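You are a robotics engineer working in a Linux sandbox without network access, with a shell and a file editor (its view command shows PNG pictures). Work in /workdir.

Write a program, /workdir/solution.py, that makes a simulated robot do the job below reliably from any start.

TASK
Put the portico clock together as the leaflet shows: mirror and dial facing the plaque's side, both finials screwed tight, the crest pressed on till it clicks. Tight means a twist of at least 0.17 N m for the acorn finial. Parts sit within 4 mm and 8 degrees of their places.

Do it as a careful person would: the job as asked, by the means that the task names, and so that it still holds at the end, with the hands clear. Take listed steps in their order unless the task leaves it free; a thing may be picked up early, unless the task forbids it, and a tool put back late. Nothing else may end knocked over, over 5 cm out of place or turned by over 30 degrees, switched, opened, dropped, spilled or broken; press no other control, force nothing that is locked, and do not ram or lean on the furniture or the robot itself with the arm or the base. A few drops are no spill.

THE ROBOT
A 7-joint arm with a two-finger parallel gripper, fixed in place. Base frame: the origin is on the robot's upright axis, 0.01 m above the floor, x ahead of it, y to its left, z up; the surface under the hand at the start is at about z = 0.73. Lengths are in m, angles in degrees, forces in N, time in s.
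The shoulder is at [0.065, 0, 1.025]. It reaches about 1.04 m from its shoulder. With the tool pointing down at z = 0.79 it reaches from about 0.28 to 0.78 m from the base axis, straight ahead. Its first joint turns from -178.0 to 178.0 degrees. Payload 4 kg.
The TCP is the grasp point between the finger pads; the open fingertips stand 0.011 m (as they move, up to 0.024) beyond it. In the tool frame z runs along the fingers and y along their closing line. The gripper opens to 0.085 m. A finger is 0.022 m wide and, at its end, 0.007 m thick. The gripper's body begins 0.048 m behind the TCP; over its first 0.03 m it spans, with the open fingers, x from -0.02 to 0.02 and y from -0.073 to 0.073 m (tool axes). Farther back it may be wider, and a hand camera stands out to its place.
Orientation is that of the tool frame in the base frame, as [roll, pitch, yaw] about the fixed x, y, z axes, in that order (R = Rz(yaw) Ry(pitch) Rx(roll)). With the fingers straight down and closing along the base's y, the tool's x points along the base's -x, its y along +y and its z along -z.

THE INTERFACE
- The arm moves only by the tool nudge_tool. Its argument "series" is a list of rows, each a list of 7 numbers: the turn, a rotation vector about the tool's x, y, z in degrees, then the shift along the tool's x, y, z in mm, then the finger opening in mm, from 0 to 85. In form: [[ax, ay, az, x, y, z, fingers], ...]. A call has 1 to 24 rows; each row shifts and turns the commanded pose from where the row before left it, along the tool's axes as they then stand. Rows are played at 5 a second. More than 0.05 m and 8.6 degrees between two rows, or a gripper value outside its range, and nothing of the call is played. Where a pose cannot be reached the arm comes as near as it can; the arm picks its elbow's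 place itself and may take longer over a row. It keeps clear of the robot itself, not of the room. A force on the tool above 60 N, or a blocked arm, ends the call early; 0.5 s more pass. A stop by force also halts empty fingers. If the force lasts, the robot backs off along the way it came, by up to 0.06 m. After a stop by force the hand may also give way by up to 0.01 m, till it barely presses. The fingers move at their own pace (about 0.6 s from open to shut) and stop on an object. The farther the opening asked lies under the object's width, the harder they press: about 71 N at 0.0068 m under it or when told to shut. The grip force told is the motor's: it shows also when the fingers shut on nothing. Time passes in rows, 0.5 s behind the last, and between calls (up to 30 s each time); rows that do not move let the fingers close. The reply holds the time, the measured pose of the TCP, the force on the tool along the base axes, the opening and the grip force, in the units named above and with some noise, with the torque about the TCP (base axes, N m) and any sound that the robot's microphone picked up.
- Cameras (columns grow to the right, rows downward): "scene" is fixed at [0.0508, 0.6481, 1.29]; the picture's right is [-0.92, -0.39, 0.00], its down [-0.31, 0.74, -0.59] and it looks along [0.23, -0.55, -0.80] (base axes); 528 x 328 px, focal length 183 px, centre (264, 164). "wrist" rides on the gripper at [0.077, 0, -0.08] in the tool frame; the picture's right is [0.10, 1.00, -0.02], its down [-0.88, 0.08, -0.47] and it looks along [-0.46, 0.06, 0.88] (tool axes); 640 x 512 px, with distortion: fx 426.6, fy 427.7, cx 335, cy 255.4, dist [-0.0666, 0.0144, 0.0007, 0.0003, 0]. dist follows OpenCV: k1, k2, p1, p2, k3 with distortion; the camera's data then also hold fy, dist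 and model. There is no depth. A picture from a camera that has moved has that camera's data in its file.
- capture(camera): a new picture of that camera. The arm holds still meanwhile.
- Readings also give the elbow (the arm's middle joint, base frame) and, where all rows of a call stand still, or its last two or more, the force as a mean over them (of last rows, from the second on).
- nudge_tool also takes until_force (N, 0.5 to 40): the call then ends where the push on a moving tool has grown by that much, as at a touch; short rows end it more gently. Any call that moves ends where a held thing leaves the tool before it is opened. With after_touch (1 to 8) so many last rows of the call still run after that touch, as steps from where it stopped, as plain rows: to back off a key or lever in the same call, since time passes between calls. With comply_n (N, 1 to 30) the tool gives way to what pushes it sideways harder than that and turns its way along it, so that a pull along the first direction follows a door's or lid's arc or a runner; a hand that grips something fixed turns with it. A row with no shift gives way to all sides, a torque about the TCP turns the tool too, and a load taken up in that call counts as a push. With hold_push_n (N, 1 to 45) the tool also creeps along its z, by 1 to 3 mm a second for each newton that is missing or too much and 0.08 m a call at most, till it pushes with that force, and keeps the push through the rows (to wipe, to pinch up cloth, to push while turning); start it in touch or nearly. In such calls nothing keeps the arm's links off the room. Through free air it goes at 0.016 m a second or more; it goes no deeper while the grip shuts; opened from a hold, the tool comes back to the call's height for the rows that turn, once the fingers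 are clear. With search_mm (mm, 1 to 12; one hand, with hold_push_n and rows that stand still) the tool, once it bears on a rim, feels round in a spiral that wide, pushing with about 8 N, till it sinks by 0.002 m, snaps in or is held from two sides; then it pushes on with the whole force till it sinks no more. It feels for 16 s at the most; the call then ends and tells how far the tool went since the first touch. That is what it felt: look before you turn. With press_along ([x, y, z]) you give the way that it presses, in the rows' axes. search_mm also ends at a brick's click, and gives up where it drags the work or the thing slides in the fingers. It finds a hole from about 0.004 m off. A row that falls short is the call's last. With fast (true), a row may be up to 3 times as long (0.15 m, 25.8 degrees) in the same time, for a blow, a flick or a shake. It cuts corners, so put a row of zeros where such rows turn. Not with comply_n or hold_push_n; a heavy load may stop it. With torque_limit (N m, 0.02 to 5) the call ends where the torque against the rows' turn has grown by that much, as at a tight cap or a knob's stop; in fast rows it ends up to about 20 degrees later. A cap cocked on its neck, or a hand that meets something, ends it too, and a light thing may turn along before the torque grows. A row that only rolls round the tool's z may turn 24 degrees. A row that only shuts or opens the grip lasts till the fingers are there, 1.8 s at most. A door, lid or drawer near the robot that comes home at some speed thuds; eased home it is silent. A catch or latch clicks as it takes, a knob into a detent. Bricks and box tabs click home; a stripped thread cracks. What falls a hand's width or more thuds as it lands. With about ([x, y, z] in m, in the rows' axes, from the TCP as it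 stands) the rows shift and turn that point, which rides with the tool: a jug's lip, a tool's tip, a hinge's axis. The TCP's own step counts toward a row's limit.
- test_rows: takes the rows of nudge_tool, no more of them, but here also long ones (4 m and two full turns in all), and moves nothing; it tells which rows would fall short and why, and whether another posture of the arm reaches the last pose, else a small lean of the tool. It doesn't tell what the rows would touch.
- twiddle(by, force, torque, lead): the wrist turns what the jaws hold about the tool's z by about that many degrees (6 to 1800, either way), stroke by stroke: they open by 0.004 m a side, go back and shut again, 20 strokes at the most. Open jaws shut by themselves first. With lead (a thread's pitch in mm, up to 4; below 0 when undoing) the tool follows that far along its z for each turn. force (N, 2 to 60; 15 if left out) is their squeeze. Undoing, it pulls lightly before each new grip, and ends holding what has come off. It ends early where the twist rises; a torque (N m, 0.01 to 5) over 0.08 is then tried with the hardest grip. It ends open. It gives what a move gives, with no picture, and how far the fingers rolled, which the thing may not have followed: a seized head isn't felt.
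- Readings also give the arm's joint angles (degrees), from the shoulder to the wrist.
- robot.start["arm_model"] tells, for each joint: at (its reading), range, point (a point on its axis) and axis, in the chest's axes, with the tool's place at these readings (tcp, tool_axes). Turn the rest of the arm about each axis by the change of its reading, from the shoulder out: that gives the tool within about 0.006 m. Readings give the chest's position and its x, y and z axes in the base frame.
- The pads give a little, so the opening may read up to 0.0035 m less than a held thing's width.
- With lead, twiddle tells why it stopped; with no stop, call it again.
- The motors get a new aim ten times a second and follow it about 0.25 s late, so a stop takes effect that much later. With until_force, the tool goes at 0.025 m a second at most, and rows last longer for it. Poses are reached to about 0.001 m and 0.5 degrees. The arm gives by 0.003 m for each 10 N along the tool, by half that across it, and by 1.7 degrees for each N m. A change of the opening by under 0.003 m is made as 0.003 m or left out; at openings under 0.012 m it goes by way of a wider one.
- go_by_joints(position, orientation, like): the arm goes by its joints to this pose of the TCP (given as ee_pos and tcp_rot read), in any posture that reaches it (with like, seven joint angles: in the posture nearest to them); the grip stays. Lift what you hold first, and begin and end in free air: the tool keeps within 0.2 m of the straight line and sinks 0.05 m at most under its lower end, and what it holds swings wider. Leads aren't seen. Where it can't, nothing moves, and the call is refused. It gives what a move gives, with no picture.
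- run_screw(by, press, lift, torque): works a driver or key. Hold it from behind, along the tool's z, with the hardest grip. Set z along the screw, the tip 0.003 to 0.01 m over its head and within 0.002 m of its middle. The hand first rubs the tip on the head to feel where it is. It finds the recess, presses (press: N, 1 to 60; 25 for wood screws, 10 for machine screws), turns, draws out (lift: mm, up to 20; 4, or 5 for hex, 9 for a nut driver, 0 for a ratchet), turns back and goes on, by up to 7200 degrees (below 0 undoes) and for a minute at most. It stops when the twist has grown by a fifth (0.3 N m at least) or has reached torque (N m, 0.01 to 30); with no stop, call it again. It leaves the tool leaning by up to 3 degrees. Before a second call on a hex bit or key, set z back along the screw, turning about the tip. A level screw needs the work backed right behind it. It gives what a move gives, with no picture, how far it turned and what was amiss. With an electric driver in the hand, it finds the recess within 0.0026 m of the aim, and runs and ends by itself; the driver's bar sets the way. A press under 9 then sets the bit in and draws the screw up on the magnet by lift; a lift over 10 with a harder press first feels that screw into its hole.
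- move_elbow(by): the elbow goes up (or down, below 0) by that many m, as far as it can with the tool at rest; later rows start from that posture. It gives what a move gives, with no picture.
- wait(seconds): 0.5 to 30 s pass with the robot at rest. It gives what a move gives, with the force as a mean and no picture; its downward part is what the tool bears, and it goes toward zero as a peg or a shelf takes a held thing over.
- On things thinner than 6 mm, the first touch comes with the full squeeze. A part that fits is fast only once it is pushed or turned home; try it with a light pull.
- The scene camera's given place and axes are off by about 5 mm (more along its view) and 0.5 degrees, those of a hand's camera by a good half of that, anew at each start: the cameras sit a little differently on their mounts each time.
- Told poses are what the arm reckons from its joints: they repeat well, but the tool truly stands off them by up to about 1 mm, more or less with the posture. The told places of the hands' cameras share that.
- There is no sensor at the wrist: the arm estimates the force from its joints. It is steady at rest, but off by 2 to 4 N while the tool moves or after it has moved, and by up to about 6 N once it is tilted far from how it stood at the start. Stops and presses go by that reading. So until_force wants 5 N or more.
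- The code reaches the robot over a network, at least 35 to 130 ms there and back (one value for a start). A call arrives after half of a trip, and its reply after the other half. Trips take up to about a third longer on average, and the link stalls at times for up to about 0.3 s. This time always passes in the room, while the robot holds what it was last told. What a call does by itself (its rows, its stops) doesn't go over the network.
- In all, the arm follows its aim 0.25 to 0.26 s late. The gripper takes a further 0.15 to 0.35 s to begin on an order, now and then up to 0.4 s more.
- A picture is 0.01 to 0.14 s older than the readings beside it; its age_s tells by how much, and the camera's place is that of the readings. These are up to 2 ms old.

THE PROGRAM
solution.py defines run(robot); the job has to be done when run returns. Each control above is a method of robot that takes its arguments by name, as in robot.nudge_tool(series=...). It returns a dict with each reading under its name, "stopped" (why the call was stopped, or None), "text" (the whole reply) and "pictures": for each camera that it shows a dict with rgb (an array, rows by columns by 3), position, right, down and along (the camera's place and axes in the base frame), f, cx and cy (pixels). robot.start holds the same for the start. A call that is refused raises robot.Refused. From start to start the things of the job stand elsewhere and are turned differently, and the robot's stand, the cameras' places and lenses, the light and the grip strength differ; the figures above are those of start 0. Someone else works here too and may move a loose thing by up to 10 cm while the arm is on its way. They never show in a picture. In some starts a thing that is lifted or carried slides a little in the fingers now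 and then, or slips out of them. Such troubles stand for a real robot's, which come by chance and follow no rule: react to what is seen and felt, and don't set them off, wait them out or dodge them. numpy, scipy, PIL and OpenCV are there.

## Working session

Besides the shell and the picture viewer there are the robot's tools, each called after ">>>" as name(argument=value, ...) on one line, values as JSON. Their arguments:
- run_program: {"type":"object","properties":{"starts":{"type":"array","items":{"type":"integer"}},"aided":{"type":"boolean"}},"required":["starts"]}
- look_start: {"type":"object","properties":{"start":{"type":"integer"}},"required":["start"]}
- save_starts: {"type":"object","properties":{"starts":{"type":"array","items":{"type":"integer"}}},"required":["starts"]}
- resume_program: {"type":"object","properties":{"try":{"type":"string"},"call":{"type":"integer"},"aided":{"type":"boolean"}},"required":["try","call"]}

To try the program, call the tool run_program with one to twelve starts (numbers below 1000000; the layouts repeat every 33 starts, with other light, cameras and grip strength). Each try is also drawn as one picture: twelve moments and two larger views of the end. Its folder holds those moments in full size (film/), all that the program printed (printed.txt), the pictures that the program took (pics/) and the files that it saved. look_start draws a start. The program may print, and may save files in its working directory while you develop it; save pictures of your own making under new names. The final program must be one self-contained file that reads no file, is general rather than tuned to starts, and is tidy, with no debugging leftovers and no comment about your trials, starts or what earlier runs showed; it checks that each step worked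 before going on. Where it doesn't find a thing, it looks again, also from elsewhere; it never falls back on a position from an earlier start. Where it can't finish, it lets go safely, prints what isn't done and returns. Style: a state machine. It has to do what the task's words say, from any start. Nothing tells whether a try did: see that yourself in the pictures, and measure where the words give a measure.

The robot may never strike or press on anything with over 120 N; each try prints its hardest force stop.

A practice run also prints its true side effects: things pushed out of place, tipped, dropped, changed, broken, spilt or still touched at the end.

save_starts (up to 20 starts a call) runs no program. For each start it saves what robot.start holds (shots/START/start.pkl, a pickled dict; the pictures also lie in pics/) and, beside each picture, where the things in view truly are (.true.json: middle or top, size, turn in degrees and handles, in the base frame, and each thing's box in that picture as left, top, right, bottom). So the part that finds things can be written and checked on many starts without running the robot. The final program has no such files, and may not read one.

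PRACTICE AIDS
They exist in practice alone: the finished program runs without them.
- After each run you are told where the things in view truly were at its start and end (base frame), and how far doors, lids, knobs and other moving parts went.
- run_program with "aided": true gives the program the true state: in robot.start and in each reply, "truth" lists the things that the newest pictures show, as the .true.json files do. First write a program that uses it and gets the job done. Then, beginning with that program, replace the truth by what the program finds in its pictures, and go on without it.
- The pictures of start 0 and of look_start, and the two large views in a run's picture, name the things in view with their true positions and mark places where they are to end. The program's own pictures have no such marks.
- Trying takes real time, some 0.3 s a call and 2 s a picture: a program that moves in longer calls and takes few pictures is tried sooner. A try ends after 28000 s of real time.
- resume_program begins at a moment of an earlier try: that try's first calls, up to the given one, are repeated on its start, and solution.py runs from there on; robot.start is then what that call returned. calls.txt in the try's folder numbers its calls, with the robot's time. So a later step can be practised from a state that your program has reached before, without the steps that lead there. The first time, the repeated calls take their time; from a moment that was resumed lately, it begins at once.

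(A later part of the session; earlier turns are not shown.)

```bash
cd /workdir; cat dev/m12*.py; cat dev/m64*.py
```

```text
class Trouble(Exception):
    """A step went otherwise than planned."""


class Refusal(Trouble):
    """The robot didn't take an order, and nothing moved."""


class Obstruction(Trouble):
    """Something is in the hand's way."""


class Arm:
    """Moves in base coordinates, and the latest readings."""

    def __init__(self, robot):
        self.robot = robot
        self.kinematics = Kinematics(robot.start)
        self.opening = WIDE
        self.clicked = False  # whether a click was heard since the fingers were last set
        self.note(robot.start)
        self.aim = self.pose

    def note(self, reply):
        self.reply = reply
        self.joints = np.array(reply["joint angles"])
        self.flaw = self.kinematics.flaw(self.joints)
        self.pose = self.flaw @ pose(Rotation.from_euler("xyz", reply["tcp_rot"], degrees=True).as_matrix(),
                                     reply["ee_pos"])
        self.width, self.grip_force = reply["grip_width"], reply["grasp_force"]
        self.stop = reply.get("stopped") or ""
        self.moment = reply["moment"][2]
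        self.clicked |= "click" in reply["text"] or "snap" in reply["text"]

    @property
    def holding(self):
        return self.width > self.opening + 2.5 * MM

    def call(self, control, aim=None, **arguments):
        """Use a control that leaves the arm aiming at `aim`, or else at where it stands; tell whether it ran through."""
        told_aim = None if aim is None else inv(self.flaw) @ aim
        try:
            self.note(getattr(self.robot, control)(**arguments))
        except self.robot.Refused as refusal:
            raise Refusal(f"{control} was refused: {refusal}") from refusal
        cut_short = self.stop or "out of reach" in self.reply["text"]
        aim = self.pose if aim is None or cut_short else self.flaw @ told_aim
        self.aim = self.pose if gap(aim, self.pose)[0] > 3 * MM else aim
        if "left the tool" in self.stop:
            raise Trouble("the part slipped out of the fingers")
        return not cut_short

    def follow(self, path, step=45 * MM, rest=0, **options):
        """Move through the poses in straight lines; tell whether nothing stopped the arm."""
        poses = [self.aim]
        for goal in path:
            origin = poses[-1]
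            distance, angle = gap(origin, goal)
            count = int(max(distance / step, angle / 8.4)) + 1
            poses += [blend(origin, goal, (i + 1) / count) for i in range(count)]
        poses += poses[-1:] * rest
        while len(poses) > 1:
            steps = [inv(A) @ B for A, B in itertools.pairwise(poses[:25])]
            rows = [np.r_[rotvec(D[:3, :3]), D[:3, 3] / MM, self.opening / MM].round(4).tolist()
                    for D in steps]
            poses = poses[len(rows):]
            if not self.call("nudge_tool", poses[0], series=rows, **options):
                return False
        return True

    def move(self, path, **options):
        if not self.follow(path, **options):
            raise Obstruction(f"the arm stopped: {self.stop or 'out of reach'}")

    def push_down(self, force, rows=2, **options):
        """Creep downward till the tool bears on something with this force."""
        self.call("nudge_tool", series=[[0] * 6 + [self.opening / MM]] * rows, hold_push_n=force,
                  press_along=(-self.pose[2, :3]).tolist(), **options)

    def corrected(self, goal):
        """The aim that brings the measured pose, which lags a little, to the goal."""
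        return goal @ inv(self.pose) @ self.aim

    def swing(self, T, joints):
        told = inv(self.flaw) @ T
        angles = Rotation.from_matrix(told[:3, :3]).as_euler("xyz", degrees=True)
        self.call("go_by_joints", T, position=told[:3, 3].tolist(), orientation=angles.tolist(),
                  like=joints.tolist())
        if self.stop:
            raise Obstruction(f"the arm stopped: {self.stop}")

    def set_fingers(self, opening):
        self.opening, self.clicked = float(np.clip(opening, 0, WIDE)), False
        self.follow([], rest=2)

    def run_down(self, angle, torque, lead):
        """Screw on what is between the fingers; tell whether its twist rose to the torque."""
        self.call("twiddle", by=angle, torque=torque, lead=lead)
        self.opening = self.width
        if self.stop and "twist" not in self.stop:
            raise Trouble(f"the screwing stopped: {self.stop}")
        return bool(self.stop)


# ------------------------------------------------------------------------------------------------
# Deciding what to move next
# ------------------------------------------------------------------------------------------------
# How far from the shoulder the rods, the plinth's middle and the wrist may be for all steps to be in reach.
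ROD_REACH, MIDDLE_REACH, WRIST_REACH = 0.66, 0.645, 0.7
# The hand has to lean to lower a base past urn and mirror, which puts the wrist at one of these places (mm).
WRIST_PLACES = np.array([(ROD_X, -200, 0), (ROD_X + 140, 140, 0)])
EASY_REACH = 0.53
LATE = ("finial", "drum", "crest")  # taken when the clock already stands tall
MAX_TILT = {"finial": 1, "crest": 46}
# How costly a visit may be: a comfortable one, and one that is taken for want of a better.
LIMITS = (3.5, 12)


class Errands:
    """Plans transfers: onto the clock, to a spot for a new grasp, or out of the way."""

    def __init__(self, scene):
        self.scene, self.kinematics, self.planner = scene, scene.kinematics, GraspPlanner(scene.router)
        self.berth = None

    def next_transfer(self, steps):
        """The next transfer toward one of the steps, which take the same kind of part; or None."""
        scene = self.scene
        stretches = [self.kinematics.outreach(part.middle) - WRIST_REACH for part in scene.parts if part.kind == "mirror"]
        for stretch in [stretch for stretch in stretches if stretch > 0] + [0]:
            transfer = not scene.clock.seats and self.overreach(scene.clock, stretch) > 0 and self.bring_plinth_near(stretch)
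            if transfer:
                return transfer
        self.berth = fallback = None
        for part in scene.parts:
            transfer = self.next_for(part, steps) if part.kind == steps[0].kind else None
            if transfer and transfer.step:
                return transfer
            fallback = fallback or transfer
        return fallback

    def adjusted(self, transfer, T, grasp_pose):
        """The transfer ending at a new tool pose, after the part has slipped or the clock has shifted."""
        grasp = Grasp(grasp_pose, transfer.grasp.width)
        place = self.planner.place(grasp, [T @ inv(grasp_pose)], self.scene.obstacles(), transfer.depth + HOVER, LIMITS[1])
        if place is None:
            raise Trouble("the hand has no room at the part's place as it holds it now")
        return replace(transfer, grasp=grasp, place=place)

    def next_for(self, thing, steps):
        """The next transfer on a part's way to one of the steps, or None."""
        steps = sorted(steps, key=lambda step: norm(self.seats(step)[0][:3, 3] - thing.middle))
        for limit, step in itertools.product(LIMITS, steps):
            upright = thing.at(np.eye(4))
            access = functools.partial(self.access, upright, step, limit=limit)
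            if access(self.scene.obstacles(thing)):
                transfer = self.unblocked(thing, functools.partial(self.toward, thing, step, limit=limit))
            else:
                transfer = self.unblocked(thing, access)
            if transfer:
                return transfer
        return None

    def unblocked(self, thing, plan, waiting=()):
        """What `plan` finds among the obstacles, or else a transfer that takes a part out of its way."""
        scene, waiting = self.scene, (*waiting, thing)
        transfer = plan(scene.obstacles(thing))
        movable = [other for other in scene.parts if other not in waiting]
        while not transfer and movable and len(waiting) < 3:
            wish = plan(scene.obstacles(thing, *movable))
            if not wish:
                break
            blocker = min(movable, key=functools.partial(self.room_beside, wish))
            if self.room_beside(wish, blocker) >= Obstacles.FAR:
                break
            transfer = self.away(blocker, waiting)
            movable.remove(blocker)
        return transfer

    def room_beside(self, transfer, other):
        obstacles = Obstacles(other.cloud, 0)
        return min(min(*obstacles.hand_room(T, visit.opening), obstacles.arm_room(T, *self.kinematics.forward(visit.posture)[1:]))
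                   for visit in (transfer.pick, transfer.place) if visit for T in (visit.pose, visit.standoff))

    def seats(self, step):
        clock = self.scene.clock
        return [clock.pose @ pose(rot(UP, turn), np.array(step.seat) * MM * clock.scale) for turn in step.turns]

    def access(self, thing, step, obstacles, limit):
        """The second half of a transfer: some way to put the part in its place."""
        for cost, (grasp, *_) in grasp_families(thing, (0, 0, 1), MAX_TILT.get(thing.kind, 92)):
            place = self.planner.place(grasp, self.seats(step), obstacles, step.depth * thing.scale + HOVER, limit)
            if place and min(obstacles.hand_height(shifted(grasp.pose, obstacles.table * UP), grasp.width)) > MM:
                return Transfer(thing, grasp, None, place, cost)
        return None

    def toward(self, thing, step, obstacles, limit, regrasps=2):
        """The first transfer of the shortest chain that takes the part to its place."""
        direct = self.planner.transfer(thing, self.seats(step), obstacles, step.depth * thing.scale + HOVER,
                                       limit, MAX_TILT.get(thing.kind, 92))
        if direct:
            return replace(direct, step=step, depth=step.depth * thing.scale)
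        for further, up, spot in itertools.product(range(regrasps), self.rests(thing), self.spots(thing) if regrasps else ()):
            first = self.set_down(thing, up, spot, obstacles, limit)
            if first and self.toward(thing.at(first.target).rested(up, spot[2]), step, obstacles, limit, further):
                return first
        return None

    @staticmethod
    def rests(thing):
        """The ways up to set a part down: those nearer to upright, but not on a peg, and last the present one."""
        spins = {"bridge": (0, 180), "mirror": (0,), "drum": (0,)}.get(thing.kind, range(0, 360, 90))
        if thing.kind in ROUND and abs(thing.up[2]) < 0.9:
            spins = [bearing(thing.up) - 90]
        ups = {tuple((rot(UP, spin) @ up).round(6)) for up in RESTS[thing.kind] for spin in spins
               if up[2] < 0.99 or thing.kind not in ("urn", "crest")}
        present = min(ups, key=lambda up: angle_between(up, thing.up))
        nearer = [up for up in ups if angle_between(up, UP) < angle_between(present, UP) - 30]
        return [*sorted(nearer, key=lambda up: -up[2]), present]

    def spots(self, thing, shunned=()):
        """A few free places on the table within easy reach, the best first."""
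        scene = self.scene
        breadth = min(thing.radius, 0.05)
        floor = scene.surroundings.floor(scene.everything)
        cells = scene.surroundings.centres((floor > breadth + 0.02)[None])
        taken = [scene.obstacles(thing).sparse] + [berth.cloud for berth in self.sweep(self.berth)]
        room = cKDTree(np.concatenate(taken)[:, :2]).query(cells[:, :2])[0] - breadth
        costs = 0.08 / room.clip(0.001, 0.14) + (abs(self.kinematics.outreach(cells) - EASY_REACH) / 0.13) ** 4
        costs += norm(cells - thing.middle) + 0.02 / floor[floor > breadth + 0.02]
        for other in shunned:
            costs += 20 * (other.radius + 0.15 - norm((cells - other.middle)[:, :2])).clip(0)
        spots = []
        for i in np.argsort(costs):
            if room[i] > 0.015 and len(spots) < 4 and all(norm(cells[i] - spot) > 0.08 for spot in spots):
                spots.append(cells[i])
        return [tuple(spot) for spot in spots]

    @functools.lru_cache(64)
    def set_down(self, thing, up, spot, obstacles, limit):
        """A transfer to a spot on the table; a lying part will point roughly at the robot.

        The hand can tip a part by little more than a right angle there: the part drops the rest of the way.
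        The mirror would topple, and is stood leaning a little toward the hand instead."""
        tipping = angle_between(up, thing.up)
        short = -1 * (tipping > 45) if thing.kind == "mirror" else np.clip(tipping - 90, 0, 12)
        resting = thing.at(pose(turning(rot(np.cross(up, thing.up), short) @ up, UP)))
        centred = shifted(resting.pose, -np.r_[resting.middle[:2], resting.bottom])
        inward = bearing(self.kinematics.shoulder - spot) - bearing(resting.pose[:3, 2])
        turns = range(-75, 76, 15) if abs(up[2]) < 0.99 else range(0, 360, 15)
        targets = [pose(rot(UP, inward + turn), spot) @ centred for turn in turns]
        targets = [T for T in targets if obstacles.load_room(thing.at(T).cloud) > 10 * MM]
        return self.planner.transfer(thing, targets, obstacles, HOVER, limit) if targets else None

    def away(self, thing, waiting):
        """A transfer that takes a part away from the clock and from the parts that wait for room."""
        def plan(obstacles):
            options = itertools.product(LIMITS, self.spots(thing, (self.scene.clock, *waiting)))
            return next(filter(None, (self.set_down(thing, self.rests(thing)[-1], spot, obstacles, limit)
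                                      for limit, spot in options)), None)

        return self.unblocked(thing, plan, waiting)

    def shove(self, kind):
        """A push on a part that can't be gripped where it lies, or else on the clock beside it; or None."""
        scene = self.scene
        plans = (self.unblocked(pushed, functools.partial(self.push_apart, part, pushed))
                 for part in scene.parts if part.kind == kind for pushed in (part, scene.clock))
        return next(filter(None, plans), None)

    def push_apart(self, part, pushed, obstacles):
        """The push that leaves the part the least hemmed in, if there is one that helps."""
        scene, obstacles = self.scene, obstacles.around(*pushed.middle[:2], 0.22 + pushed.radius)
        walls = thinned_cloud(obstacles.points if pushed is part else pushed.cloud, 5 * MM) - part.bottom * UP
        walls, footprint = walls[walls[:, 2] > 4 * MM], cKDTree(part.cloud[:, :2])
        body, floor = thinned_cloud(pushed.cloud, 3 * MM) + 4 * MM * UP, scene.surroundings.floor(scene.everything)
        least = min(0.7 * obstacles.load_room(body), 3 * MM)

        def awkwardness(shift):
            moved = pushed.moved(pose(None, shift))
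            apart = footprint.query((walls - shift if pushed is part else walls + shift)[:, :2])[0]
            far = abs(self.kinematics.outreach(moved.middle) - EASY_REACH) / 0.18
            barred = floor[scene.surroundings.index(moved.middle)[1:]] < 0.04 or (pushed is not part and self.overreach(moved) > 0)
            return ((walls[:, 2].clip(max=0.12) + 0.03) / (apart + 0.01)).max(initial=0) + far ** 3 + 9 * barred * shift.any()

        shifts = [length * heading(direction) for length in (0.03, 0.06, 0.1) for direction in range(0, 360, 10)]
        for shift in sorted(shifts, key=awkwardness):
            if awkwardness(shift) > awkwardness(0 * shift) - 0.4:
                break
            free = all(obstacles.load_room(body + by) > least for by in np.linspace(shift, 0, 12))
            transfer = free and self.planner.push(pushed, shift, obstacles, LIMITS[1])
            if transfer:
                return transfer
        return None

    def overreach(self, clock, stretch=0):
        """How much too far away the clock stands, if the mirror is `stretch` beyond the wrist's reach."""
        def outreach(places):
            return self.kinematics.outreach(clock.placed(places * MM))

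        wrist = max(outreach(WRIST_PLACES * [side, 1, 1]).min() for side in (1, -1))
        if stretch:  # the hand leans out to take the mirror, and so has its wrist behind the slot
            wrist = max(wrist, outreach((36 + stretch / MM) * EY))
        return max(wrist - WRIST_REACH, *outreach(np.outer([-ROD_X, 0, ROD_X], EX)) - [ROD_REACH, MIDDLE_REACH, ROD_REACH])

    def sweep(self, berth):
        clock = self.scene.clock
        return [] if berth is None else [clock.at(blend(clock.pose, berth, t)) for t in (0.33, 0.67, 1)]

    def in_the_way(self, berth):
        """The things that the plinth would come close to on its way to a berth."""
        def apart(clock, thing):
            return norm((abs(clock.local(thing.core[::5]))[:, :2] - clock.shape.solids[0].high[:2]).clip(0)).min()

        def needed(thing):
            return min((40 if thing.kind in LATE else 12) * MM, 0.9 * apart(self.scene.clock, thing))

        return [thing for thing in self.scene.things if norm(thing.middle - berth[:3, 3]) < 0.25 + thing.radius
                and min(apart(clock, thing) for clock in self.sweep(berth)) <= needed(thing)]

    def berths(self, stretch):
        """Places within reach to slide the plinth to, those with the least ado first."""
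        scene, clock, options = self.scene, self.scene.clock, []
        steps = np.arange(-0.16, 0.161, 0.01)
        for x, y, turn in itertools.product(steps, steps, range(-45, 46, 9)):
            berth = pose(rot(UP, turn) @ clock.pose[:3, :3], clock.pose[:3, 3] + [x, y, 0])
            if -0.03 < self.overreach(clock.at(berth), stretch) < -6 * MM:
                options.append((math.hypot(x, y) / 0.03 + abs(turn) / 60 + (abs(turn) > 30), berth))
        floor, clear = scene.surroundings.floor(scene.everything), []
        for cost, berth in sorted(options, key=lambda option: option[0])[:500]:
            under = scene.surroundings.area(clock.at(berth).placed(clock.shape.hull))
            if len(clear) < 60 and np.mean(floor[under] > 0) > 0.98:
                hit = self.in_the_way(berth)
                clear += [(cost + len(hit), berth)] * all(thing in scene.parts for thing in hit)
        return [berth for _, berth in sorted(clear, key=lambda option: option[0])]

    def slide(self, obstacles):
        """A transfer that draws the plinth to its berth by the urn's socket."""
        clock, best = self.scene.clock, None
        socket_place = pose(None, np.array([0, SOCKET_Y, 0]) * MM * clock.scale)
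        own = clock.cloud[norm((clock.cloud - (clock.pose @ socket_place)[:3, 3])[:, :2]) > 25 * MM]
        for cost, (grasp,) in grasp_families(clock, (0, 0, 1), 35):
            grasp = Grasp(socket_place @ grasp.pose, grasp.width)
            pick = self.planner.place(grasp, [clock.pose], obstacles.plus(own), 0, LIMITS[1])
            place = pick and self.planner.place(
                grasp, [self.berth], obstacles.plus(apply(self.berth @ inv(clock.pose), own)), 0, LIMITS[1])
            if place and self.scene.router.line(pick.pose, place.pose, pick.posture):
                transfer = Transfer(clock, grasp, pick, place, cost + pick.cost + place.cost)
                best = transfer if best is None or transfer.cost < best.cost else best
            if best and cost > best.cost - 0.5:
                break
        return best

    def bring_plinth_near(self, stretch):
        """The next transfer toward having the plinth within reach, or None."""
        pending = self.berth is not None and np.greater(gap(self.berth, self.scene.clock.pose), (8 * MM, 4)).any()
        for self.berth in [self.berth] * bool(pending) + self.berths(stretch)[:12:3]:
            blockers = self.in_the_way(self.berth)
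            transfer = self.away(blockers[0], ()) if blockers else self.unblocked(self.scene.clock, self.slide)
            if transfer:
                return transfer
        return None
```

```bash
cd /workdir; cat Z.sh S.sh; grep -n "PLAN crest" runs/033_start188/log.txt | head -3; grep -n -i "snap\|click" runs/033_start188/log.txt | head; grep -n "stopped\|STOP" runs/033_start188/log.txt | tail -20 | cut -c1-200
```

```text
#!/bin/bash
# compact log between two calls: z, force, j7 only
awk -v a=$2 -v b=$3 '/^== /{n=substr($3,2)+0} n>=a&&n<=b' runs/$1/log.txt | sed -E "s/ p\[[^]]*,([0-9.]+)\]/ z\1/; s/q\[[^]]*,(-?[0-9]+)\]/j\1/; s/ t([0-9]+)[0-9.]*\/[0-9]+/ t\1/; s/'press_along': \[[^]]*\],?//; s/; the commanded pose is now the measured one//; s/'hold_push_n'/push/; s/'torque_limit'/tl/; s/'until_force'/uf/; s/ cpu.*//" | grep -v capture | cut -c1-${4:-200}
#!/bin/bash
# short story of a run
for r in "$@"; do echo "--- $r"; grep -E '^(==|PLAN|TROUBLE|BLOCKED|STUCK|GONE|DROPPED|END|PRINT|GUARD|missing|inspect|found at|Traceback|[A-Za-z]*Error)|REFUSED|heard' /workdir/runs/$r/log.txt | awk '/^==/{at=$3;next} /REFUSED/{if(at!=ra)printf " R%s",at; ra=at; next} /^PLAN/{k=$2 $3 $4; if(k!=last){printf "%s", " " $2 ((index($3,$2)&&$4=="True,")?"":"<" $3 $5 ">")}; last=k; next} /heard/{printf " [%s%s]", $1, substr($0,index($0,"heard")+6,6);next} /^BLOCKED/{printf " B";next} /^STUCK/{printf " S%s",$3;next} /^found at/{printf " F";next} /^inspect/{printf " I%s",$3;next} {last="";print "\n  " at, substr($0,1,110)}' | tr -d "'(" | grep -v '^$' | head -40; done
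1141:PLAN crest ('crest', True, 87, 21, [4.0, 52.2, 35.0, 0.7, 0.7])
1152:PLAN crest ('crest', True, 87, 21, [4.0, 52.2, 35.0, 0.7, 0.7])
1217:PLAN crest ('crest', True, 1, 21, [1.1, 0.9, 0.0, 0.3, 0.4])
327:  #193 nudge13 {'until_force': 6} t528.9/1199 p[0.5392,0.3436,0.8533] F[-2.1,-0.3,1.9] M0.12 w21.9/45 q[35,48,-1,70,1,62,42] stopped in row 8: the force on the tool changed by as much as was asked
374:  #215 nudge14 {'until_force': 6} t574.7/1254 p[0.41,0.4053,0.8535] F[0.0,-0.4,1.4] M0.06 w21.6/45 q[52,41,6,84,-5,56,4] stopped in row 8: the force on the tool changed by as much as was asked; th
406:  #230 nudge7 {'until_force': 20} t600.0/1277 p[0.608,0.0184,0.7765] F[0.3,0.2,-1.3] M-0.15 w19.5/0 q[13,50,21,84,-22,49,-17] stopped in row 5: the held thing left the tool; the commanded pose is 
447:  #254 nudge24  t651.9/1327 p[0.6571,0.1141,0.8392] F[-1.1,-1.1,0.9] M-0.04 w19.5/0 q[23,53,28,66,-25,67,-88] heard: thud | stopped in row 9: the held thing left the tool; the commanded pose is no
503:  #287 nudge15 {'until_force': 6} t722.5/1395 p[0.5394,0.343,0.8776] F[-2.4,-0.3,3.3] M0.11 w30.9/45 q[32,46,-6,69,4,65,25] stopped in row 8: the force on the tool changed by as much as was asked;
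551:  #310 nudge15 {'until_force': 6} t766.9/1447 p[0.4103,0.405,0.8776] F[-1.9,0.4,1.8] M0.05 w30.9/44 q[47,39,-3,83,2,58,14] stopped in row 9: the force on the tool changed by as much as was asked; 
584:  #326 nudge7 {'until_force': 20} t792.7/1475 p[0.3055,0.3696,0.8004] F[-1.5,0.4,1.1] M-0.06 w11.7/0 q[69,38,19,106,-18,39,-80] stopped in row 7: the held thing left the tool; the commanded pose i
636:  #356 nudge18 {'until_force': 6} t861.5/1547 p[0.4776,0.3731,0.9114] F[-2.3,1.0,-0.2] M0.02 w23.1/45 q[40,40,-4,73,2,66,111] stopped in row 6: the force on the tool changed by as much as was aske
640:  #358 nudge8 {'hold_push_n': 12,'press_along': [-0.01,-0.0,1.0],'search_mm': 2} t867.1/1567 p[0.4749,0.3722,0.9047] F[-3.05,0.1,6.36] M-0.05 w23.1/44 q[43,38,-2,78,6,61,107] the tool went since t
683:  #379 nudge11 {'until_force': 5} t912.1/1611 p[0.6581,0.005,0.759] F[-2.1,0.5,3.2] M0.05 w22.5/45 q[11,56,22,74,-24,52,-134] stopped in row 10: the force on the tool changed by as much as was ask
763:  #421 nudge10 {'until_force': 6} t999.9/1708 p[0.5395,0.342,0.9147] F[-1.4,0.7,2.4] M-0.03 w21.9/45 q[30,45,-10,64,8,72,-6] stopped in row 10: the force on the tool changed by as much as was aske
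778:  #432 twidd {'by': 900,'torque': 0.07,'lead': 1.25} t1166.8/2156 p[0.54,0.3406,0.9079] F[-1.62,1.35,0.97] M-0.07 w32.4/0 q[33,45,-5,66,4,70,-18] fingers rolled: 72.0 | strokes: 3 | stopped: the t
856:  #478 nudge12 {'until_force': 5} t1233.2/2245 p[0.2847,0.5464,0.7601] F[-0.6,0.0,3.3] M0.0 w22.5/44 q[61,70,1,44,-14,86,147] stopped in row 10: the force on the tool changed by as much as was ask
899:  #503 nudge11 {'until_force': 5} t1287.0/2298 p[0.2414,0.5314,0.7558] F[-0.8,-1.5,1.8] M0.24 w22.5/45 q[100,68,2,79,59,69,-145] stopped in row 10: the force on the tool changed by as much as was 
944:  #528 nudge11 {'until_force': 6} t1336.9/2353 p[0.4141,0.4071,0.9141] F[-0.4,1.2,2.4] M-0.02 w21.9/45 q[64,39,26,79,-17,66,12] stopped in row 11: the force on the tool changed by as much as was a
959:  #539 twidd {'by': 900,'torque': 0.07,'lead': 1.25} t1504.3/2617 p[0.4146,0.4068,0.9103] F[0.25,0.63,2.26] M-0.04 w33.9/0 q[44,38,-8,78,6,64,-20] fingers rolled: 70.0 | strokes: 3 | stopped: the 
1029:  #579 nudge24  t1556.9/2705 p[0.8117,0.0606,0.9656] F[-0.3,0.6,1.6] M0.01 w60.0/0 q[-3,62,-33,25,28,81,4] heard: thud,thud | stopped in row 6: the held thing left the tool; the commanded pose is
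1130:  #653 nudge15 {'until_force': 6} t1736.4/2885 p[0.4706,0.3615,0.9868] F[-0.9,1.6,0.1] M-0.36 w17.1/44 q[18,39,-1,138,43,-78,-2] stopped in row 8: the force on the tool changed by as much as was 
1187:  #685 nudge14 {'until_force': 6} t1802.1/2954 p[0.4688,0.3638,1.01] F[-0.9,0.2,0.6] M-0.14 w21.3/45 q[35,15,-1,107,-22,26,-145] stopped in row 7: the force on the tool changed by as much as was 
1700:  #991 nudge9 {'until_force': 10} t2460.1/3952 p[0.4794,0.3774,0.9936] F[-1.5,-0.1,4.7] M0.11 w20.4/40 q[39,37,-6,64,3,78,77] stops so far: 1,the hardest at 67 N | stopped in row 9: the force on 
```

```bash
cd /workdir; ./Z.sh 033_start188 680 745 230; grep -n "stops so far" runs/033_start188/log.txt | head -2 | cut -c1-400
```

```text
== INSERT @681
  #682 nudge3 {uf: 8} t1796 z1.0252 F[-1.6,-0.3,0.9] M-0.11 w21.3/44 j-146 
  #683 nudge2 {uf: 8} t1797 z1.0218 F[-0.6,1.0,0.7] M-0.1 w21.3/45 j-146 
  #684 nudge11 {uf: 6} t1800 z1.012 F[-1.5,-0.3,-0.8] M-0.08 w21.3/45 j-145 
entered -5.6 aside 0.7
  #685 nudge14 {uf: 6} t1802 z1.01 F[-0.9,0.2,0.6] M-0.14 w21.3/45 j-145 stopped in row 7: the force on the tool changed by as much as was asked; the commanded pose now lies on the row's line,as far along as the tool got
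seated at 1.9
== PRESS @685
  #686 nudge15 {push: 25,} t1805 z1.0087 F[-4.38,-1.23,21.31] M-0.14 w21.3/45 j-142 
pressed to 0.6 False
  #687 nudge15 {push: 35,} t1809 z0.9931 F[-7.17,-4.61,31.21] M-0.02 w17.7/35 j-140 
pressed to -15.0 False
  #688 nudge15 {push: 45,} t1812 z0.9929 F[-10.43,-6.45,44.14] M-0.01 w17.7/35 j-140 
pressed to -15.2 False
  #689 nudge9 {uf: 10} t1815 z0.9929 F[-12.2,-7.4,52.1] M-0.01 w17.7/36 j-139 
  #690 nudge12 {push: 2,} t1818 z0.994 F[-1.67,-1.45,9.69] M-0.1 w17.7/35 j-142 
eased to -14.1 False
== RELEASE @690
  #691 nudge2  t1819 z0.994 F[-0.3,-0.19,0.99] M-0.06 w35.7/0 j-142 
  #692 nudge4  t1820 z1.0346 F[-1.8,1.3,-0.8] M-0.26 w35.7/0 j-144 
== CHECK @692
  #693 nudge10  t1823 z1.0849 F[-0.1,-0.1,-1.2] M-0.19 w36.0/0 j-123 
  #695 nudge20  t1828 z1.0931 F[-2.0,-0.4,0.3] M0.05 w35.7/0 j-52 
  #697 nudge24  t1834 z1.0864 F[-2.0,-2.8,1.4] M0.24 w35.7/0 j32 
  #698 nudge10  t1836 z1.0875 F[-2.6,-0.6,0.6] M0.08 w36.0/0 j70 
clock 0.53 [0.3,0.1,0.0,0.0,0.0,0.2]
sighted [0.0,-0.3,0.9,0.0,0.0,0.0]
inspect [-0.0,0.3,1.0,0.9,-0.2,-1.0] 0.59
TROUBLE CHECK the crest isn't fast yet
== RECOVER @699
  #700 nudge11 {uf: 15} t1840 z1.1383 F[-2.2,-1.4,0.1] M0.1 w36.0/0 j77 
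== CHOOSE @700
PLAN crest ('crest', True, 1, 21, [1.1, 0.9, 0.0, 0.3, 0.4])
== PICK @700
  #701 nudge12  t1844 z1.0607 F[-0.6,0.0,0.8] M0.02 w35.7/0 j68 
standoff [ 0.  -0.4  0.2] 0.52
  #703 nudge9 {uf: 10} t1846 z1.0179 F[-1.9,0.1,2.1] M0.04 w35.7/0 j76 
  #704 nudge4 {uf: 8} t1848 z1.0114 F[-0.6,0.0,2.4] M0.11 w35.7/0 j77 
  #705 nudge2  t1849 z1.0116 F[-0.85,-0.03,2.54] M0.1 w21.3/41 j77 
load planar [ 0.1 -0.4  0.1] 0.61
grip 21.4 21.3 40.6 [-0.6,0.5,-0.5,0.1,0.1,-0.3] 0.62
   truth crest [0.2, -0.6, -1.0] tilt 0.9 0 yaw 102.8 142.0 
== PRESS @706
  #707 nudge15 {push: 25,} t1853 z1.0081 F[-1.65,-0.89,21.97] M0.01 w21.3/42 j76 
pressed to -2.4 False
  #708 nudge15 {push: 35,} t1856 z0.9931 F[-2.53,-2.05,30.89] M0.0 w20.4/41 j76 
pressed to -17.4 False
  #709 nudge15 {push: 45,} t1860 z0.993 F[-4.85,-4.18,44.36] M0.01 w20.4/41 j76 
pressed to -17.5 False
  #710 nudge9 {uf: 10} t1862 z0.993 F[-5.6,-5.1,50.2] M0.0 w20.4/41 j76 
  #711 nudge12 {push: 2,} t1865 z0.9936 F[-1.8,0.62,9.35] M-0.1 w20.4/40 j76 
eased to -16.9 False
== RELEASE @711
  #712 nudge2  t1866 z0.9943 F[-1.28,0.78,1.16] M-0.05 w35.7/0 j76 
  #713 nudge4  t1868 z1.0456 F[-1.1,-0.8,0.8] M-0.1 w35.7/0 j78 
== CHECK @713
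  #714 nudge7  t1870 z1.0968 F[-1.3,0.8,0.7] M-0.15 w35.7/0 j52 
  #716 nudge15  t1874 z1.0793 F[-1.3,2.6,0.9] M-0.23 w35.7/0 j8 
  #718 nudge22  t1879 z1.0896 F[-1.9,-0.8,0.2] M-0.16 w35.7/0 j-153 
clock 0.52 [-0.2,0.2,-0.0,0.0,0.0,-0.1]
sighted [0.0,-0.1,0.5,0.0,0.0,0.0]
inspect [0.1,-0.0,1.0,-0.5,0.5,-10.9] 0.53
TROUBLE CHECK the crest isn't fast yet
== RECOVER @719
  #720 nudge11 {uf: 15} t1883 z1.1392 F[-2.2,0.1,-0.4] M-0.29 w35.7/0 j-152 
== CHOOSE @720
PLAN crest ('crest', True, 1, 21, [1.1, 0.7, 0.0, 0.3, 0.4])
== PICK @720
  #721 nudge14  t1887 z1.0629 F[-1.7,0.5,1.5] M-0.06 w35.7/0 j-85 
standoff [-0.2  0.2  0.1] 0.59
  #723 nudge9 {uf: 10} t1890 z1.0205 F[-0.8,-0.6,1.2] M0.14 w35.7/0 j-100 
  #724 nudge5 {uf: 8} t1891 z1.0104 F[-0.6,1.2,3.3] M0.09 w35.7/0 j-102 
  #725 nudge2  t1893 z1.0106 F[-0.74,1.01,3.48] M0.1 w21.3/41 j-102 
load planar [-0.1 -0.5 -0.1] 0.65
grip 21.4 21.3 40.8 [-0.8,-0.4,0.6,0.0,0.2,-0.0] 0.71
   truth crest [0.7, 0.2, -0.8] tilt 0.7 1 yaw -12.2 133.0 
== PRESS @726
  #727 nudge15 {push: 25,} t1896 z1.0066 F[-2.49,-0.46,21.6] M0.11 w20.7/42 j-102 
pressed to -2.7 False
  #728 nudge15 {push: 35,} t1900 z0.9933 F[-3.66,-1.69,31.28] M0.0 w20.4/41 j-103 
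pressed to -16.0 False
  #729 nudge15 {push: 45,} t1903 z0.9931 F[-6.97,-4.09,44.26] M-0.02 w20.4/42 j-103 
pressed to -16.2 False
  #730 nudge9 {uf: 10} t1906 z0.993 F[-6.8,-5.2,50.3] M-0.01 w20.4/41 j-103 
  #731 nudge12 {push: 2,} t1909 z0.9939 F[-2.95,-0.02,9.18] M-0.03 w20.4/42 j-102 
eased to -15.5 False
== RELEASE @731
  #732 nudge2  t1910 z0.9938 F[-2.37,0.71,1.43] M-0.03 w35.7/0 j-102 
  #733 nudge4  t1911 z1.0444 F[-1.5,-0.2,1.8] M-0.01 w35.7/0 j-102 
== CHECK @733
  #734 nudge5  t1913 z1.1012 F[-2.5,0.3,0.0] M-0.07 w35.7/0 j-124 
  #736 nudge24  t1919 z1.0692 F[-1.7,-1.2,0.5] M0.16 w35.7/0 j-39 
  #737 nudge5  t1920 z1.0754 F[-1.5,-1.4,0.5] M0.16 w35.7/0 j-21 
  #739 nudge14  t1924 z1.105 F[-1.9,-1.0,1.8] M-0.06 w35.7/0 j-36 
clock 0.52 [0.0,-0.2,0.0,0.0,0.0,0.0]
sighted [-0.0,0.1,1.9,0.0,0.0,0.0]
inspect [-0.2,-0.0,0.3,0.2,1.1,-35.2] 0.56
TROUBLE CHECK the crest isn't fast yet
== RECOVER @740
  #741 nudge11 {uf: 15} t1928 z1.1548 F[-1.3,0.8,1.8] M-0.13 w35.7/0 j-35 
== CHOOSE @741
PLAN crest ('crest', True, 1, 21, [1.2, 1.1, 0.0, 0.3, 0.4])
== PICK @741
  #742 nudge14  t1932 z1.0591 F[-2.1,0.8,1.2] M-0.07 w35.7/0 j-93 
standoff [-0.4  0.5  0.3] 0.61
  #744 nudge9 {uf: 10} t1934 z1.0175 F[-1.2,0.0,2.2] M0.01 w35.7/0 j-100 
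  #745 nudge4 {uf: 8} t1936 z1.0106 F[-0.8,-0.7,2.2] M0.08 w35.7/0 j-101 
  #746 nudge2  t1937 z1.0104 F[-0.76,-0.64,2.04] M0.07 w20.7/43 j-101 
load planar [-0.1 -0.5 -0.1] 0.73
grip 21.4 20.7 42.6 [0.4,0.3,0.2,-0.1,0.2,0.0] 0.75
   truth crest [0.0, 0.7, -1.4] tilt 1.1 0 yaw 48.3 124.0 
1700:  #991 nudge9 {'until_force': 10} t2460.1/3952 p[0.4794,0.3774,0.9936] F[-1.5,-0.1,4.7] M0.11 w20.4/40 q[39,37,-6,64,3,78,77] stops so far: 1,the hardest at 67 N | stopped in row 9: the force on the tool passed its limit at 67 N (the readings are from after the stop); the commanded pose is now the measured one
1701:  #992 nudge12 {'hold_push_n': 2,'press_along': [-0.01,-0.02,1.0]} t2463.1/3960 p[0.4795,0.3777,0.9941] F[-0.38,1.05,2.25] M0.12 w20.4/41 q[39,37,-6,64,3,78,77] stops so far: 1,the hardest at 67 N
```

```bash
cd /workdir; cat dev/m22*.py; sed -n 120,210p dev/m20*.py
```

```text
def hole(radius, at):
    return Turned("dark", [(radius, 0), (0, 0)], at)


def socket(paint, radius, bottom, top, x=0, y=0):
    return Turned(paint, [(radius, bottom), (radius, top), (4.3, top)], (x, y, 0))


# Every part stands on its origin, and its front faces -y. One common scale is measured at the start.
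ROD_X, ROD_TOP, SOCKET_Y, DIAL_Z = 76, 166, -17.9, 57
FORWARD = rot(EX, 90)
SHAPES = {
    "plinth": Shape(
        Block("dark", 107.2, 46.2, (5.7, 11.2)), Block("dark", 103.5, 43, (11.2, 31)),
        Block("brass", 43.5, (15, 27.4), (31, 45.8)), Block("dark", 40.4, (18.1, 24.3), (45.8, 45.8)),
        Block("brass", 30, (-43.8, -43), (13, 27.5)), socket("brass", 10.3, 31, 43.8, y=SOCKET_Y),
        *[Turned("brass", [(3.9, 31), (3.9, 164.5), (3, ROD_TOP), (0, ROD_TOP)], (x, 0, 0))
          for x in (-ROD_X, ROD_X)]),
    "mirror": Shape(Block("brown", 40, 3, (0, 108)), Block("glass", 36, (-3.1, -3.1), (16, 104))),
    "urn": Shape(
        Turned("brass", [(0, 0), (3.9, 0), (3.9, 10.5), (9, 10.5), (9, 13.5), (4.2, 18.6)]),
        Turned("blue", [(4.2, 18.6), (11.6, 27), (13.3, 35), (13.2, 41), (7, 49.4)]),
        Turned("brass", [(7, 49.4), (1, 57.5)])),
    "base": Shape(Turned("brass", [(5.5, 0), (18, 0), (18, 9), (15.5, 10.6), (15.5, 12), (13.5, 13.6),
                                   (13.5, 16), (5.5, 16)])),
    "column": Shape(Turned("pale", [(4.6, 0), (11.1, 0), (12, 1.5), (12, 78.5), (11.1, 80), (4.6, 80)])),
    "capital": Shape(Turned("brass", [(4.6, 0), (12.3, 0), (12.3, 5), (14.8, 5), (14.8, 7.5)]),
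                     Block("brass", 16.4, 16.4, (7.5, 16)), hole(4.6, (0, 0, 16))),
    "bridge": Shape(
        Block("dark", 98, 27.7, (0, 13)), hole(4.7, (ROD_X, 0, 13)), hole(4.7, (-ROD_X, 0, 13)),
        Block("brass", 90, (27.7, 28.1), (3.8, 9.5)), Block("brass", 90, (-28.1, -27.7), (3.8, 9.5)),
        Block("brass", 16.4, 12.3, (13, 27)), Block("dark", 9.6, 5.8, (27, 27))),
    "finial": Shape(Turned("brass", [(4.6, 0), (11.7, 0), (11.7, 13.2), (6.2, 15), (6.2, 17.8), (9.6, 20.8),
                                     (8.9, 27), (5.6, 32), (0.5, 36)])),
    "drum": Shape(
        Block("brass", 9, 4.9, (0, 13.4)), Block("brass", 15.8, 11.8, (13.4, 22.5)),
        Turned("brass", [(0, -18), (36, -18), (38, -16), (38, 17), (37, 18), (33.5, 18)], (0, 0, DIAL_Z), FORWARD),
        Turned("pale", [(33.5, 18.1), (0, 18.1)], (0, 0, DIAL_Z), FORWARD), socket("brass", 9.2, 94, 107)),
    "crest": Shape(Turned("pale", [(0, 0), (3.8, 0), (3.8, 10.4), (9.5, 10.4), (9.5, 13.5), (5, 13.5), (5, 16.4),
                                     (10, 21), (11.4, 27), (9.5, 34), (5.4, 40), (0.5, 44.3)])),
    "mirror holder": Shape(
        Block("wood", 100, 35, (0, 15)), Block("wood", (-85.6, 3.6), 8.3, (15, 35)),
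        Block("dark", (-81.2, -0.8), 3.2, (35, 35)), socket("wood", 10.6, 15, 27, x=65)),
    "movement holder": Shape(
        Block("wood", 100, 40, (0, 15)), Block("wood", (21.5, 59), 14.6, (15, 29)),
        Block("dark", (30.5, 50), 5.4, (29, 29)), socket("wood", 10.6, 15, 27, x=-65)),
    "bridge rest": Shape(Block("wood", 65, 24.8, (0, 4.4)), Block("wood", (49, 61), 24.8, (4.4, 14)),
                         Block("wood", (-61, -49), 24.8, (4.4, 14))),
}
HOLDERS = ("mirror holder", "movement holder", "bridge rest")
ROUND = ("urn", "base", "column", "finial", "crest")


def tipped(*backward, sideways=()):
    return [rot(EX, angle)[2] for angle in backward] + [rot(EY, side * angle)[2] for angle in sideways for side in (1, -1)]


# The directions in a part that can point up when it has come to rest, the likeliest first.
RESTS = {"urn": tipped(0, 80, 99), "base": tipped(0, 180, 90, 122), "column": tipped(0, 90),
         "capital": tipped(0, 180, 90, 61), "bridge": tipped(0, 90, 140, 180), "finial": tipped(102, 0),
         "crest": tipped(83, 91, 0),
         "drum": tipped(0, 90, -90, sideways=(58, 90, 120)), "mirror": tipped(0, 90, -90, sideways=(90,))}


@dataclass(frozen=True)
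class Step:
    """A part's place on the plinth (mm), and the height at which it meets its rod or socket."""

    kind: str
    seat: tuple
    mouth: float
    turns: tuple = tuple(range(0, 360, 15))

    @property
    def depth(self):
        return (self.mouth - self.seat[2]) * MM


def on_both_rods(kind, height, **options):
    return [Step(kind, (x, 0, height), ROD_TOP, **options) for x in (-ROD_X, ROD_X)]


LEAFLET = (
    [Step("urn", (0, SOCKET_Y, 33.3), 43.8)],
    [Step("mirror", (0, 21.2, 31), 45.8, (0,))],
    on_both_rods("base", 31, turns=tuple(range(0, 360, 5))),
    on_both_rods("column", 47),
    on_both_rods("capital", 127, turns=(0, 90, 180, 270)),
    [Step("bridge", (0, 0, 143), ROD_TOP, (0, 180))],
    on_both_rods("finial", 156),
    [Step("drum", (0, 0, 156.6), 170, (0,))],
    [Step("crest", (0, 0, 253.8), 263.9)],
)


@dataclass(eq=False)
class Thing:
    """A part or a holder, where it is believed to be."""

    kind: str
    pose: np.ndarray
    scale: float
    shape: Shape = None
    seats: tuple = ()  # the kinds and relative poses of the parts that are mounted on it

    def __post_init__(self):
        self.shape = self.shape or SHAPES[self.kind]

    @property
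    def middle(self):
        return self.placed(self.shape.middle)

    @property
    def radius(self):
        return self.shape.radius * self.scale

    @property
    def cloud(self):
        return self.placed(self.shape.cloud)

    @property
    def bottom(self):
        return self.placed(self.shape.hull)[:, 2].min()

    @property
    def core(self):
        points, normals, _ = self.shape.skin
        return self.placed(points - 2 * MM * normals)

    @property
    def tilt(self):
        return angle_between(self.up, UP)

    @property
    def up(self):
        """The direction in the thing that points up."""
        return self.pose[2, :3]

    @property
    def mounted(self):
        return [Thing(kind, self.pose @ seat, self.scale) for kind, seat in self.seats]

    def at(self, T):
        return replace(self, pose=T)

    def moved(self, T):
        return self.at(T @ self.pose)

    def rested(self, up, level):
        """The thing tipped about its middle till `up` points up, and put on a level."""
        tipped_over = self.moved(pose(turning(self.pose[:3, :3] @ up, UP), self.middle) @ pose(None, -self.middle))
        return tipped_over.moved(pose(None, (level - tipped_over.bottom) * UP))

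    def with_part(self, kind, seat):
        shape = self.shape.joined(SHAPES[kind], pose(seat[:3, :3], seat[:3, 3] / self.scale))
        return replace(self, shape=shape, seats=(*self.seats, (kind, seat)))

    def placed(self, points):
        return apply(self.pose, np.asarray(points) * self.scale)

    def local(self, points):
        return apply(inv(self.pose), points) / self.scale

    def distance(self, points):
        return self.shape.distance(self.local(points)) * self.scale

    def hides(self, points, eye):
        near = norm(np.cross(unit(points - eye), self.middle - eye)) < self.radius
        if near.any():
            near[near] = self.shape.hides(self.local(points[near]), self.local(eye))
        return near


    """Several solids fixed together."""

    def __init__(self, *solids):
        self.solids = solids

    def joined(self, other, T):
        added = [copy.copy(solid) for solid in other.solids]
        for solid in added:
            solid.frame = T @ solid.frame
        return Shape(*self.solids, *added)

    def distance(self, points):
        return np.min([s.distance(apply(inv(s.frame), points)) for s in self.solids], axis=0)

    def hides(self, points, eye):
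        hidden = np.zeros(len(points), bool)
        for solid in self.solids:
            back = inv(solid.frame)
            hidden |= solid.hides(apply(back, points), apply(back, eye))
        return hidden

    def edges(self, eye, spacing):
        """The edge points that the shape itself leaves in sight of `eye`, and their directions."""
        points, directions = [], []
        for solid in self.solids:
            rows = solid.edges(apply(inv(solid.frame), eye), spacing)
            points.append(apply(solid.frame, rows[:, :3]))
            directions.append(rows[:, 3:] @ solid.frame[:3, :3].T)
        points, directions = np.concatenate(points), np.concatenate(directions)
        seen = ~self.hides(points, eye)
        return points[seen], directions[seen]

    def facing(self, eye):
        """How squarely `eye` sees each point of the skin; 0 where it doesn't."""
        points, normals, _ = self.skin
        cosine = np.maximum((unit(eye - points) * normals).sum(1), 0)
        cosine[cosine > 0] *= ~self.hides(points[cosine > 0], eye)
        return cosine

    def cloud(self):
        """Points all over the shape, its edges included."""
        return np.concatenate([
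            apply(s.frame, np.r_[s.surface(5 * MM), s.edges(UP, 3 * MM)][:, :3]) for s in self.solids])

    def skin(self):
        """Points on the outer faces, their normals and their paints."""
        rows, paints = [], []
        for i, solid in enumerate(self.solids):
            spots = solid.surface(1.8 * MM + self.radius / 25)
            points, normals = apply(solid.frame, spots[:, :3]), spots[:, 3:] @ solid.frame[:3, :3].T
            bare = np.ones(len(points), bool)
            for j, other in enumerate(self.solids):
                distance = other.distance(apply(inv(other.frame), points + 0.1 * MM * normals))
                bare &= (i == j) | (distance > (0.3 * MM if j > i else 0))
            rows.append(np.c_[points, normals][bare])
            paints += [solid.paint] * bare.sum()
        rows = np.concatenate(rows)
        return rows[:, :3], rows[:, 3:], np.array(paints)

    def hull(self):
        return self.cloud[ConvexHull(self.cloud).vertices]

    def middle(self):
        return (self.cloud.min(0) + self.cloud.max(0)) / 2

    def radius(self):
        return norm(self.cloud - self.middle).max()


def finger_reach(opening):
    """How far the fingertips stand beyond the TCP; they swing forward as they close."""
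    return math.sqrt((57.5 * MM) ** 2 - (opening / 2 - 5.5 * MM) ** 2) - 33 * MM


@functools.lru_cache(64)
def hand_shape(opening):
    inner, tip = opening / 2 / MM, finger_reach(opening) / MM
    fingers = [Block("hand", half, sorted((side * inner, side * (inner + thick))), span)
               for half, thick, span in ((11, 7.5, (tip - 39, tip)), (11, 16, (tip - 39, tip - 14)),
                                         (20, 16, (-60, tip - 39)), (19, 32, (-60, tip - 45)))
               for side in (1, -1)]
    body = [(20, 73, (-95, -48)), (38, 43, (-172, -66)), ((-61, -35), 19, (-120, -75))]
    cameras = [((30, 106), 22, (-135, -68)), ((30, 91), 49, (-172, -132))]
    return Shape(*fingers, *[Block("hand", *ranges) for ranges in body + cameras])
```

```bash
cd /workdir; for r in runs/03[1-3]_start* runs/02[56]_start*; do echo -n "$(basename $r) "; awk '/^== PRESS/{f=1} f&&/^  #/&&!g{match($0,/w[0-9.]+\/[0-9]+/); g=substr($0,RSTART,RLENGTH); printf "%s ", g} /^pressed to|^eased to/{if(n++<4)printf "%s %s | ", $3,$4} END{print ""}' $r/log.txt; done; ls runs/033_start188/ runs/033_start188/film
```

```text
031_start165 
031_start166 w21.2/33 -0.6 True | -0.0 True | 
031_start167 w21.6/64 1.5 False | 1.1 False | 0.0 True | 0.9 True | 
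031_start168 w20.3/30 -12.4 True | -12.1 True | 
031_start169 w23.5/70 0.7 True | 1.1 True | 
031_start170 w22.3/49 0.4 True | 1.2 True | 
031_start171 w23.3/55 1.7 True | 
031_start172 
031_start173 w21.6/44 0.4 True | 0.9 True | 
031_start174 w22.3/49 0.8 True | 1.2 True | 
032_start165 w23.0/39 -0.2 True | 
032_start175 w21.7/78 1.9 False | 0.7 True | 1.3 True | 
032_start176 w21.2/74 1.0 False | -0.2 True | -0.0 True | 
032_start177 w23.7/68 1.1 True | 1.7 True | 
032_start178 w22.3/72 -0.6 False | -1.2 False | -2.2 True | -1.4 True | 
032_start179 w22.1/76 0.4 True | 1.0 True | 
032_start180 w21.1/75 1.6 False | 0.3 True | 1.0 True | 
032_start181 w21.1/33 0.6 True | 0.7 True | 
032_start182 w22.4/47 0.1 True | 0.7 True | 
032_start183 w21.3/54 -0.8 True | -0.2 True | 
033_start168 w20.3/29 -12.0 True | -11.4 True | 
033_start176 w21.2/77 1.5 False | 0.6 True | 1.1 True | 
033_start184 w23.2/82 0.7 True | 
033_start185 w21.1/74 1.4 True | 1.8 True | 
033_start186 
033_start187 w22.0/58 -0.6 True | -0.3 True | 
033_start188 w21.3/45 0.6 False | -15.0 False | -15.2 False | -14.1 False | 
033_start189 w22.3/54 -0.4 True | -0.3 True | 
033_start190 w20.8/41 -0.6 True | -0.4 True | 
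033_start191 w21.7/64 1.2 True | 
025_start155 w21.2/50 0.8 True | 0.8 True | 
025_start156 w22.0/76 0.3 True | 
025_start157 
025_start158 
025_start159 w22.5/76 1.5 True | 
025_start160 w21.2/78 0.4 True | 
025_start161 w21.2/62 0.7 True | 1.0 True | 
025_start162 w23.6/70 -0.4 True | 0.1 True | 
025_start163 w21.9/34 0.5 True | 
025_start164 
026_start153 w22.0/80 0.7 True | 
026_start154 w21.9/68 6.4 False | -1.1 False | -2.2 False | -2.2 False | 
026_start156 w22.0/76 0.7 True | 
026_start157 w21.3/79 2.3 True | 
026_start158 w20.8/81 -0.8 False | -1.8 True | -1.3 True | 
026_start161 w21.2/63 -0.7 True | -0.5 True | 
026_start163 
026_start164 
runs/033_start188/:
calls.txt
film
film.png
final.pk
log.txt
pics
printed.txt
solution.py
st_0000.pk
st_0050.pk
st_0055.pk
st_0062.pk
st_0063.pk
st_0067.pk
st_0072.pk
st_0074.pk
st_0075.pk
st_0081.pk
st_0087.pk
st_0088.pk
st_0092.pk
st_0097.pk
st_0099.pk
st_0100.pk
st_0105.pk
st_0108.pk
st_0109.pk
st_0115.pk
st_0121.pk
st_0127.pk
st_0128.pk
st_0131.pk
st_0136.pk
st_0138.pk
st_0150.pk
st_0155.pk
st_0162.pk
st_0163.pk
st_0166.pk
st_0171.pk
st_0173.pk
st_0174.pk
st_0178.pk
st_0184.pk
st_0185.pk
st_0188.pk
st_0193.pk
st_0195.pk
st_0196.pk
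st_0200.pk
st_0207.pk
st_0208.pk
st_0210.pk
st_0215.pk
st_0217.pk
st_0218.pk
st_0223.pk
st_0229.pk
st_0230.pk
st_0231.pk
st_0239.pk
st_0246.pk
st_0252.pk
st_0253.pk
st_0254.pk
st_0255.pk
st_0263.pk
st_0272.pk
st_0278.pk
st_0279.pk
st_0282.pk
st_0287.pk
st_0289.pk
st_0290.pk
st_0295.pk
st_0301.pk
st_0302.pk
st_0305.pk
st_0310.pk
st_0312.pk
st_0313.pk
st_0318.pk
st_0325.pk
st_0326.pk
st_0327.pk
st_0335.pk
st_0341.pk
st_0347.pk
st_0348.pk
st_0351.pk
st_0358.pk
st_0360.pk
st_0361.pk
st_0365.pk
st_0372.pk
st_0373.pk
st_0377.pk
st_0379.pk
st_0381.pk
st_0385.pk
st_0393.pk
st_0394.pk
st_0398.pk
st_0400.pk
st_0402.pk
st_0407.pk
st_0414.pk
st_0415.pk
st_0418.pk
st_0421.pk
st_0432.pk
st_0451.pk
st_0453.pk
st_0454.pk
st_0460.pk
st_0468.pk
st_0469.pk
st_0476.pk
st_0478.pk
st_0480.pk
st_0485.pk
st_0493.pk
st_0494.pk
st_0501.pk
st_0503.pk
st_0505.pk
st_0509.pk
st_0520.pk
st_0521.pk
st_0525.pk
st_0528.pk
st_0539.pk
st_0562.pk
st_0564.pk
st_0565.pk
st_0571.pk
st_0577.pk
st_0578.pk
st_0579.pk
st_0580.pk
st_0587.pk
st_0625.pk
st_0632.pk
st_0640.pk
st_0641.pk
st_0648.pk
st_0653.pk
st_0655.pk
st_0656.pk
st_0664.pk
st_0673.pk
st_0674.pk
st_0681.pk
st_0685.pk
st_0690.pk
st_0692.pk
st_0699.pk
st_0700.pk
st_0706.pk
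st_0711.pk
st_0713.pk
st_0719.pk
st_0720.pk
st_0726.pk
st_0731.pk
st_0733.pk
st_0740.pk
st_0741.pk
st_0747.pk
st_0752.pk
st_0754.pk
st_0761.pk
st_0762.pk
st_0768.pk
st_0773.pk
st_0775.pk
st_0782.pk
st_0783.pk
st_0821.pk
st_0831.pk
st_0837.pk
st_0842.pk
st_0844.pk
st_0850.pk
st_0851.pk
st_0857.pk
st_0862.pk
st_0864.pk
st_0870.pk
st_0871.pk
st_0877.pk
st_0882.pk
st_0884.pk
st_0891.pk
st_0892.pk
st_0898.pk
st_0903.pk
st_0905.pk
st_0911.pk
st_0912.pk
st_0918.pk
st_0923.pk
st_0925.pk
st_0931.pk
st_0932.pk
st_0971.pk
st_0981.pk
st_0987.pk
st_0992.pk
st_0994.pk
st_1000.pk
st_1001.pk
st_1007.pk
st_1012.pk
st_1014.pk
st_1020.pk
st_1021.pk
st_1027.pk
st_1032.pk
st_1034.pk
st_1041.pk
views.pk

runs/033_start188/film:
00_0s.png
01_45s.png
02_134s.png
03_195s.png
04_394s.png
05_627s.png
06_962s.png
07_1276s.png
08_1588s.png
09_1857s.png
10_2284s.png
11_2567s.png
```

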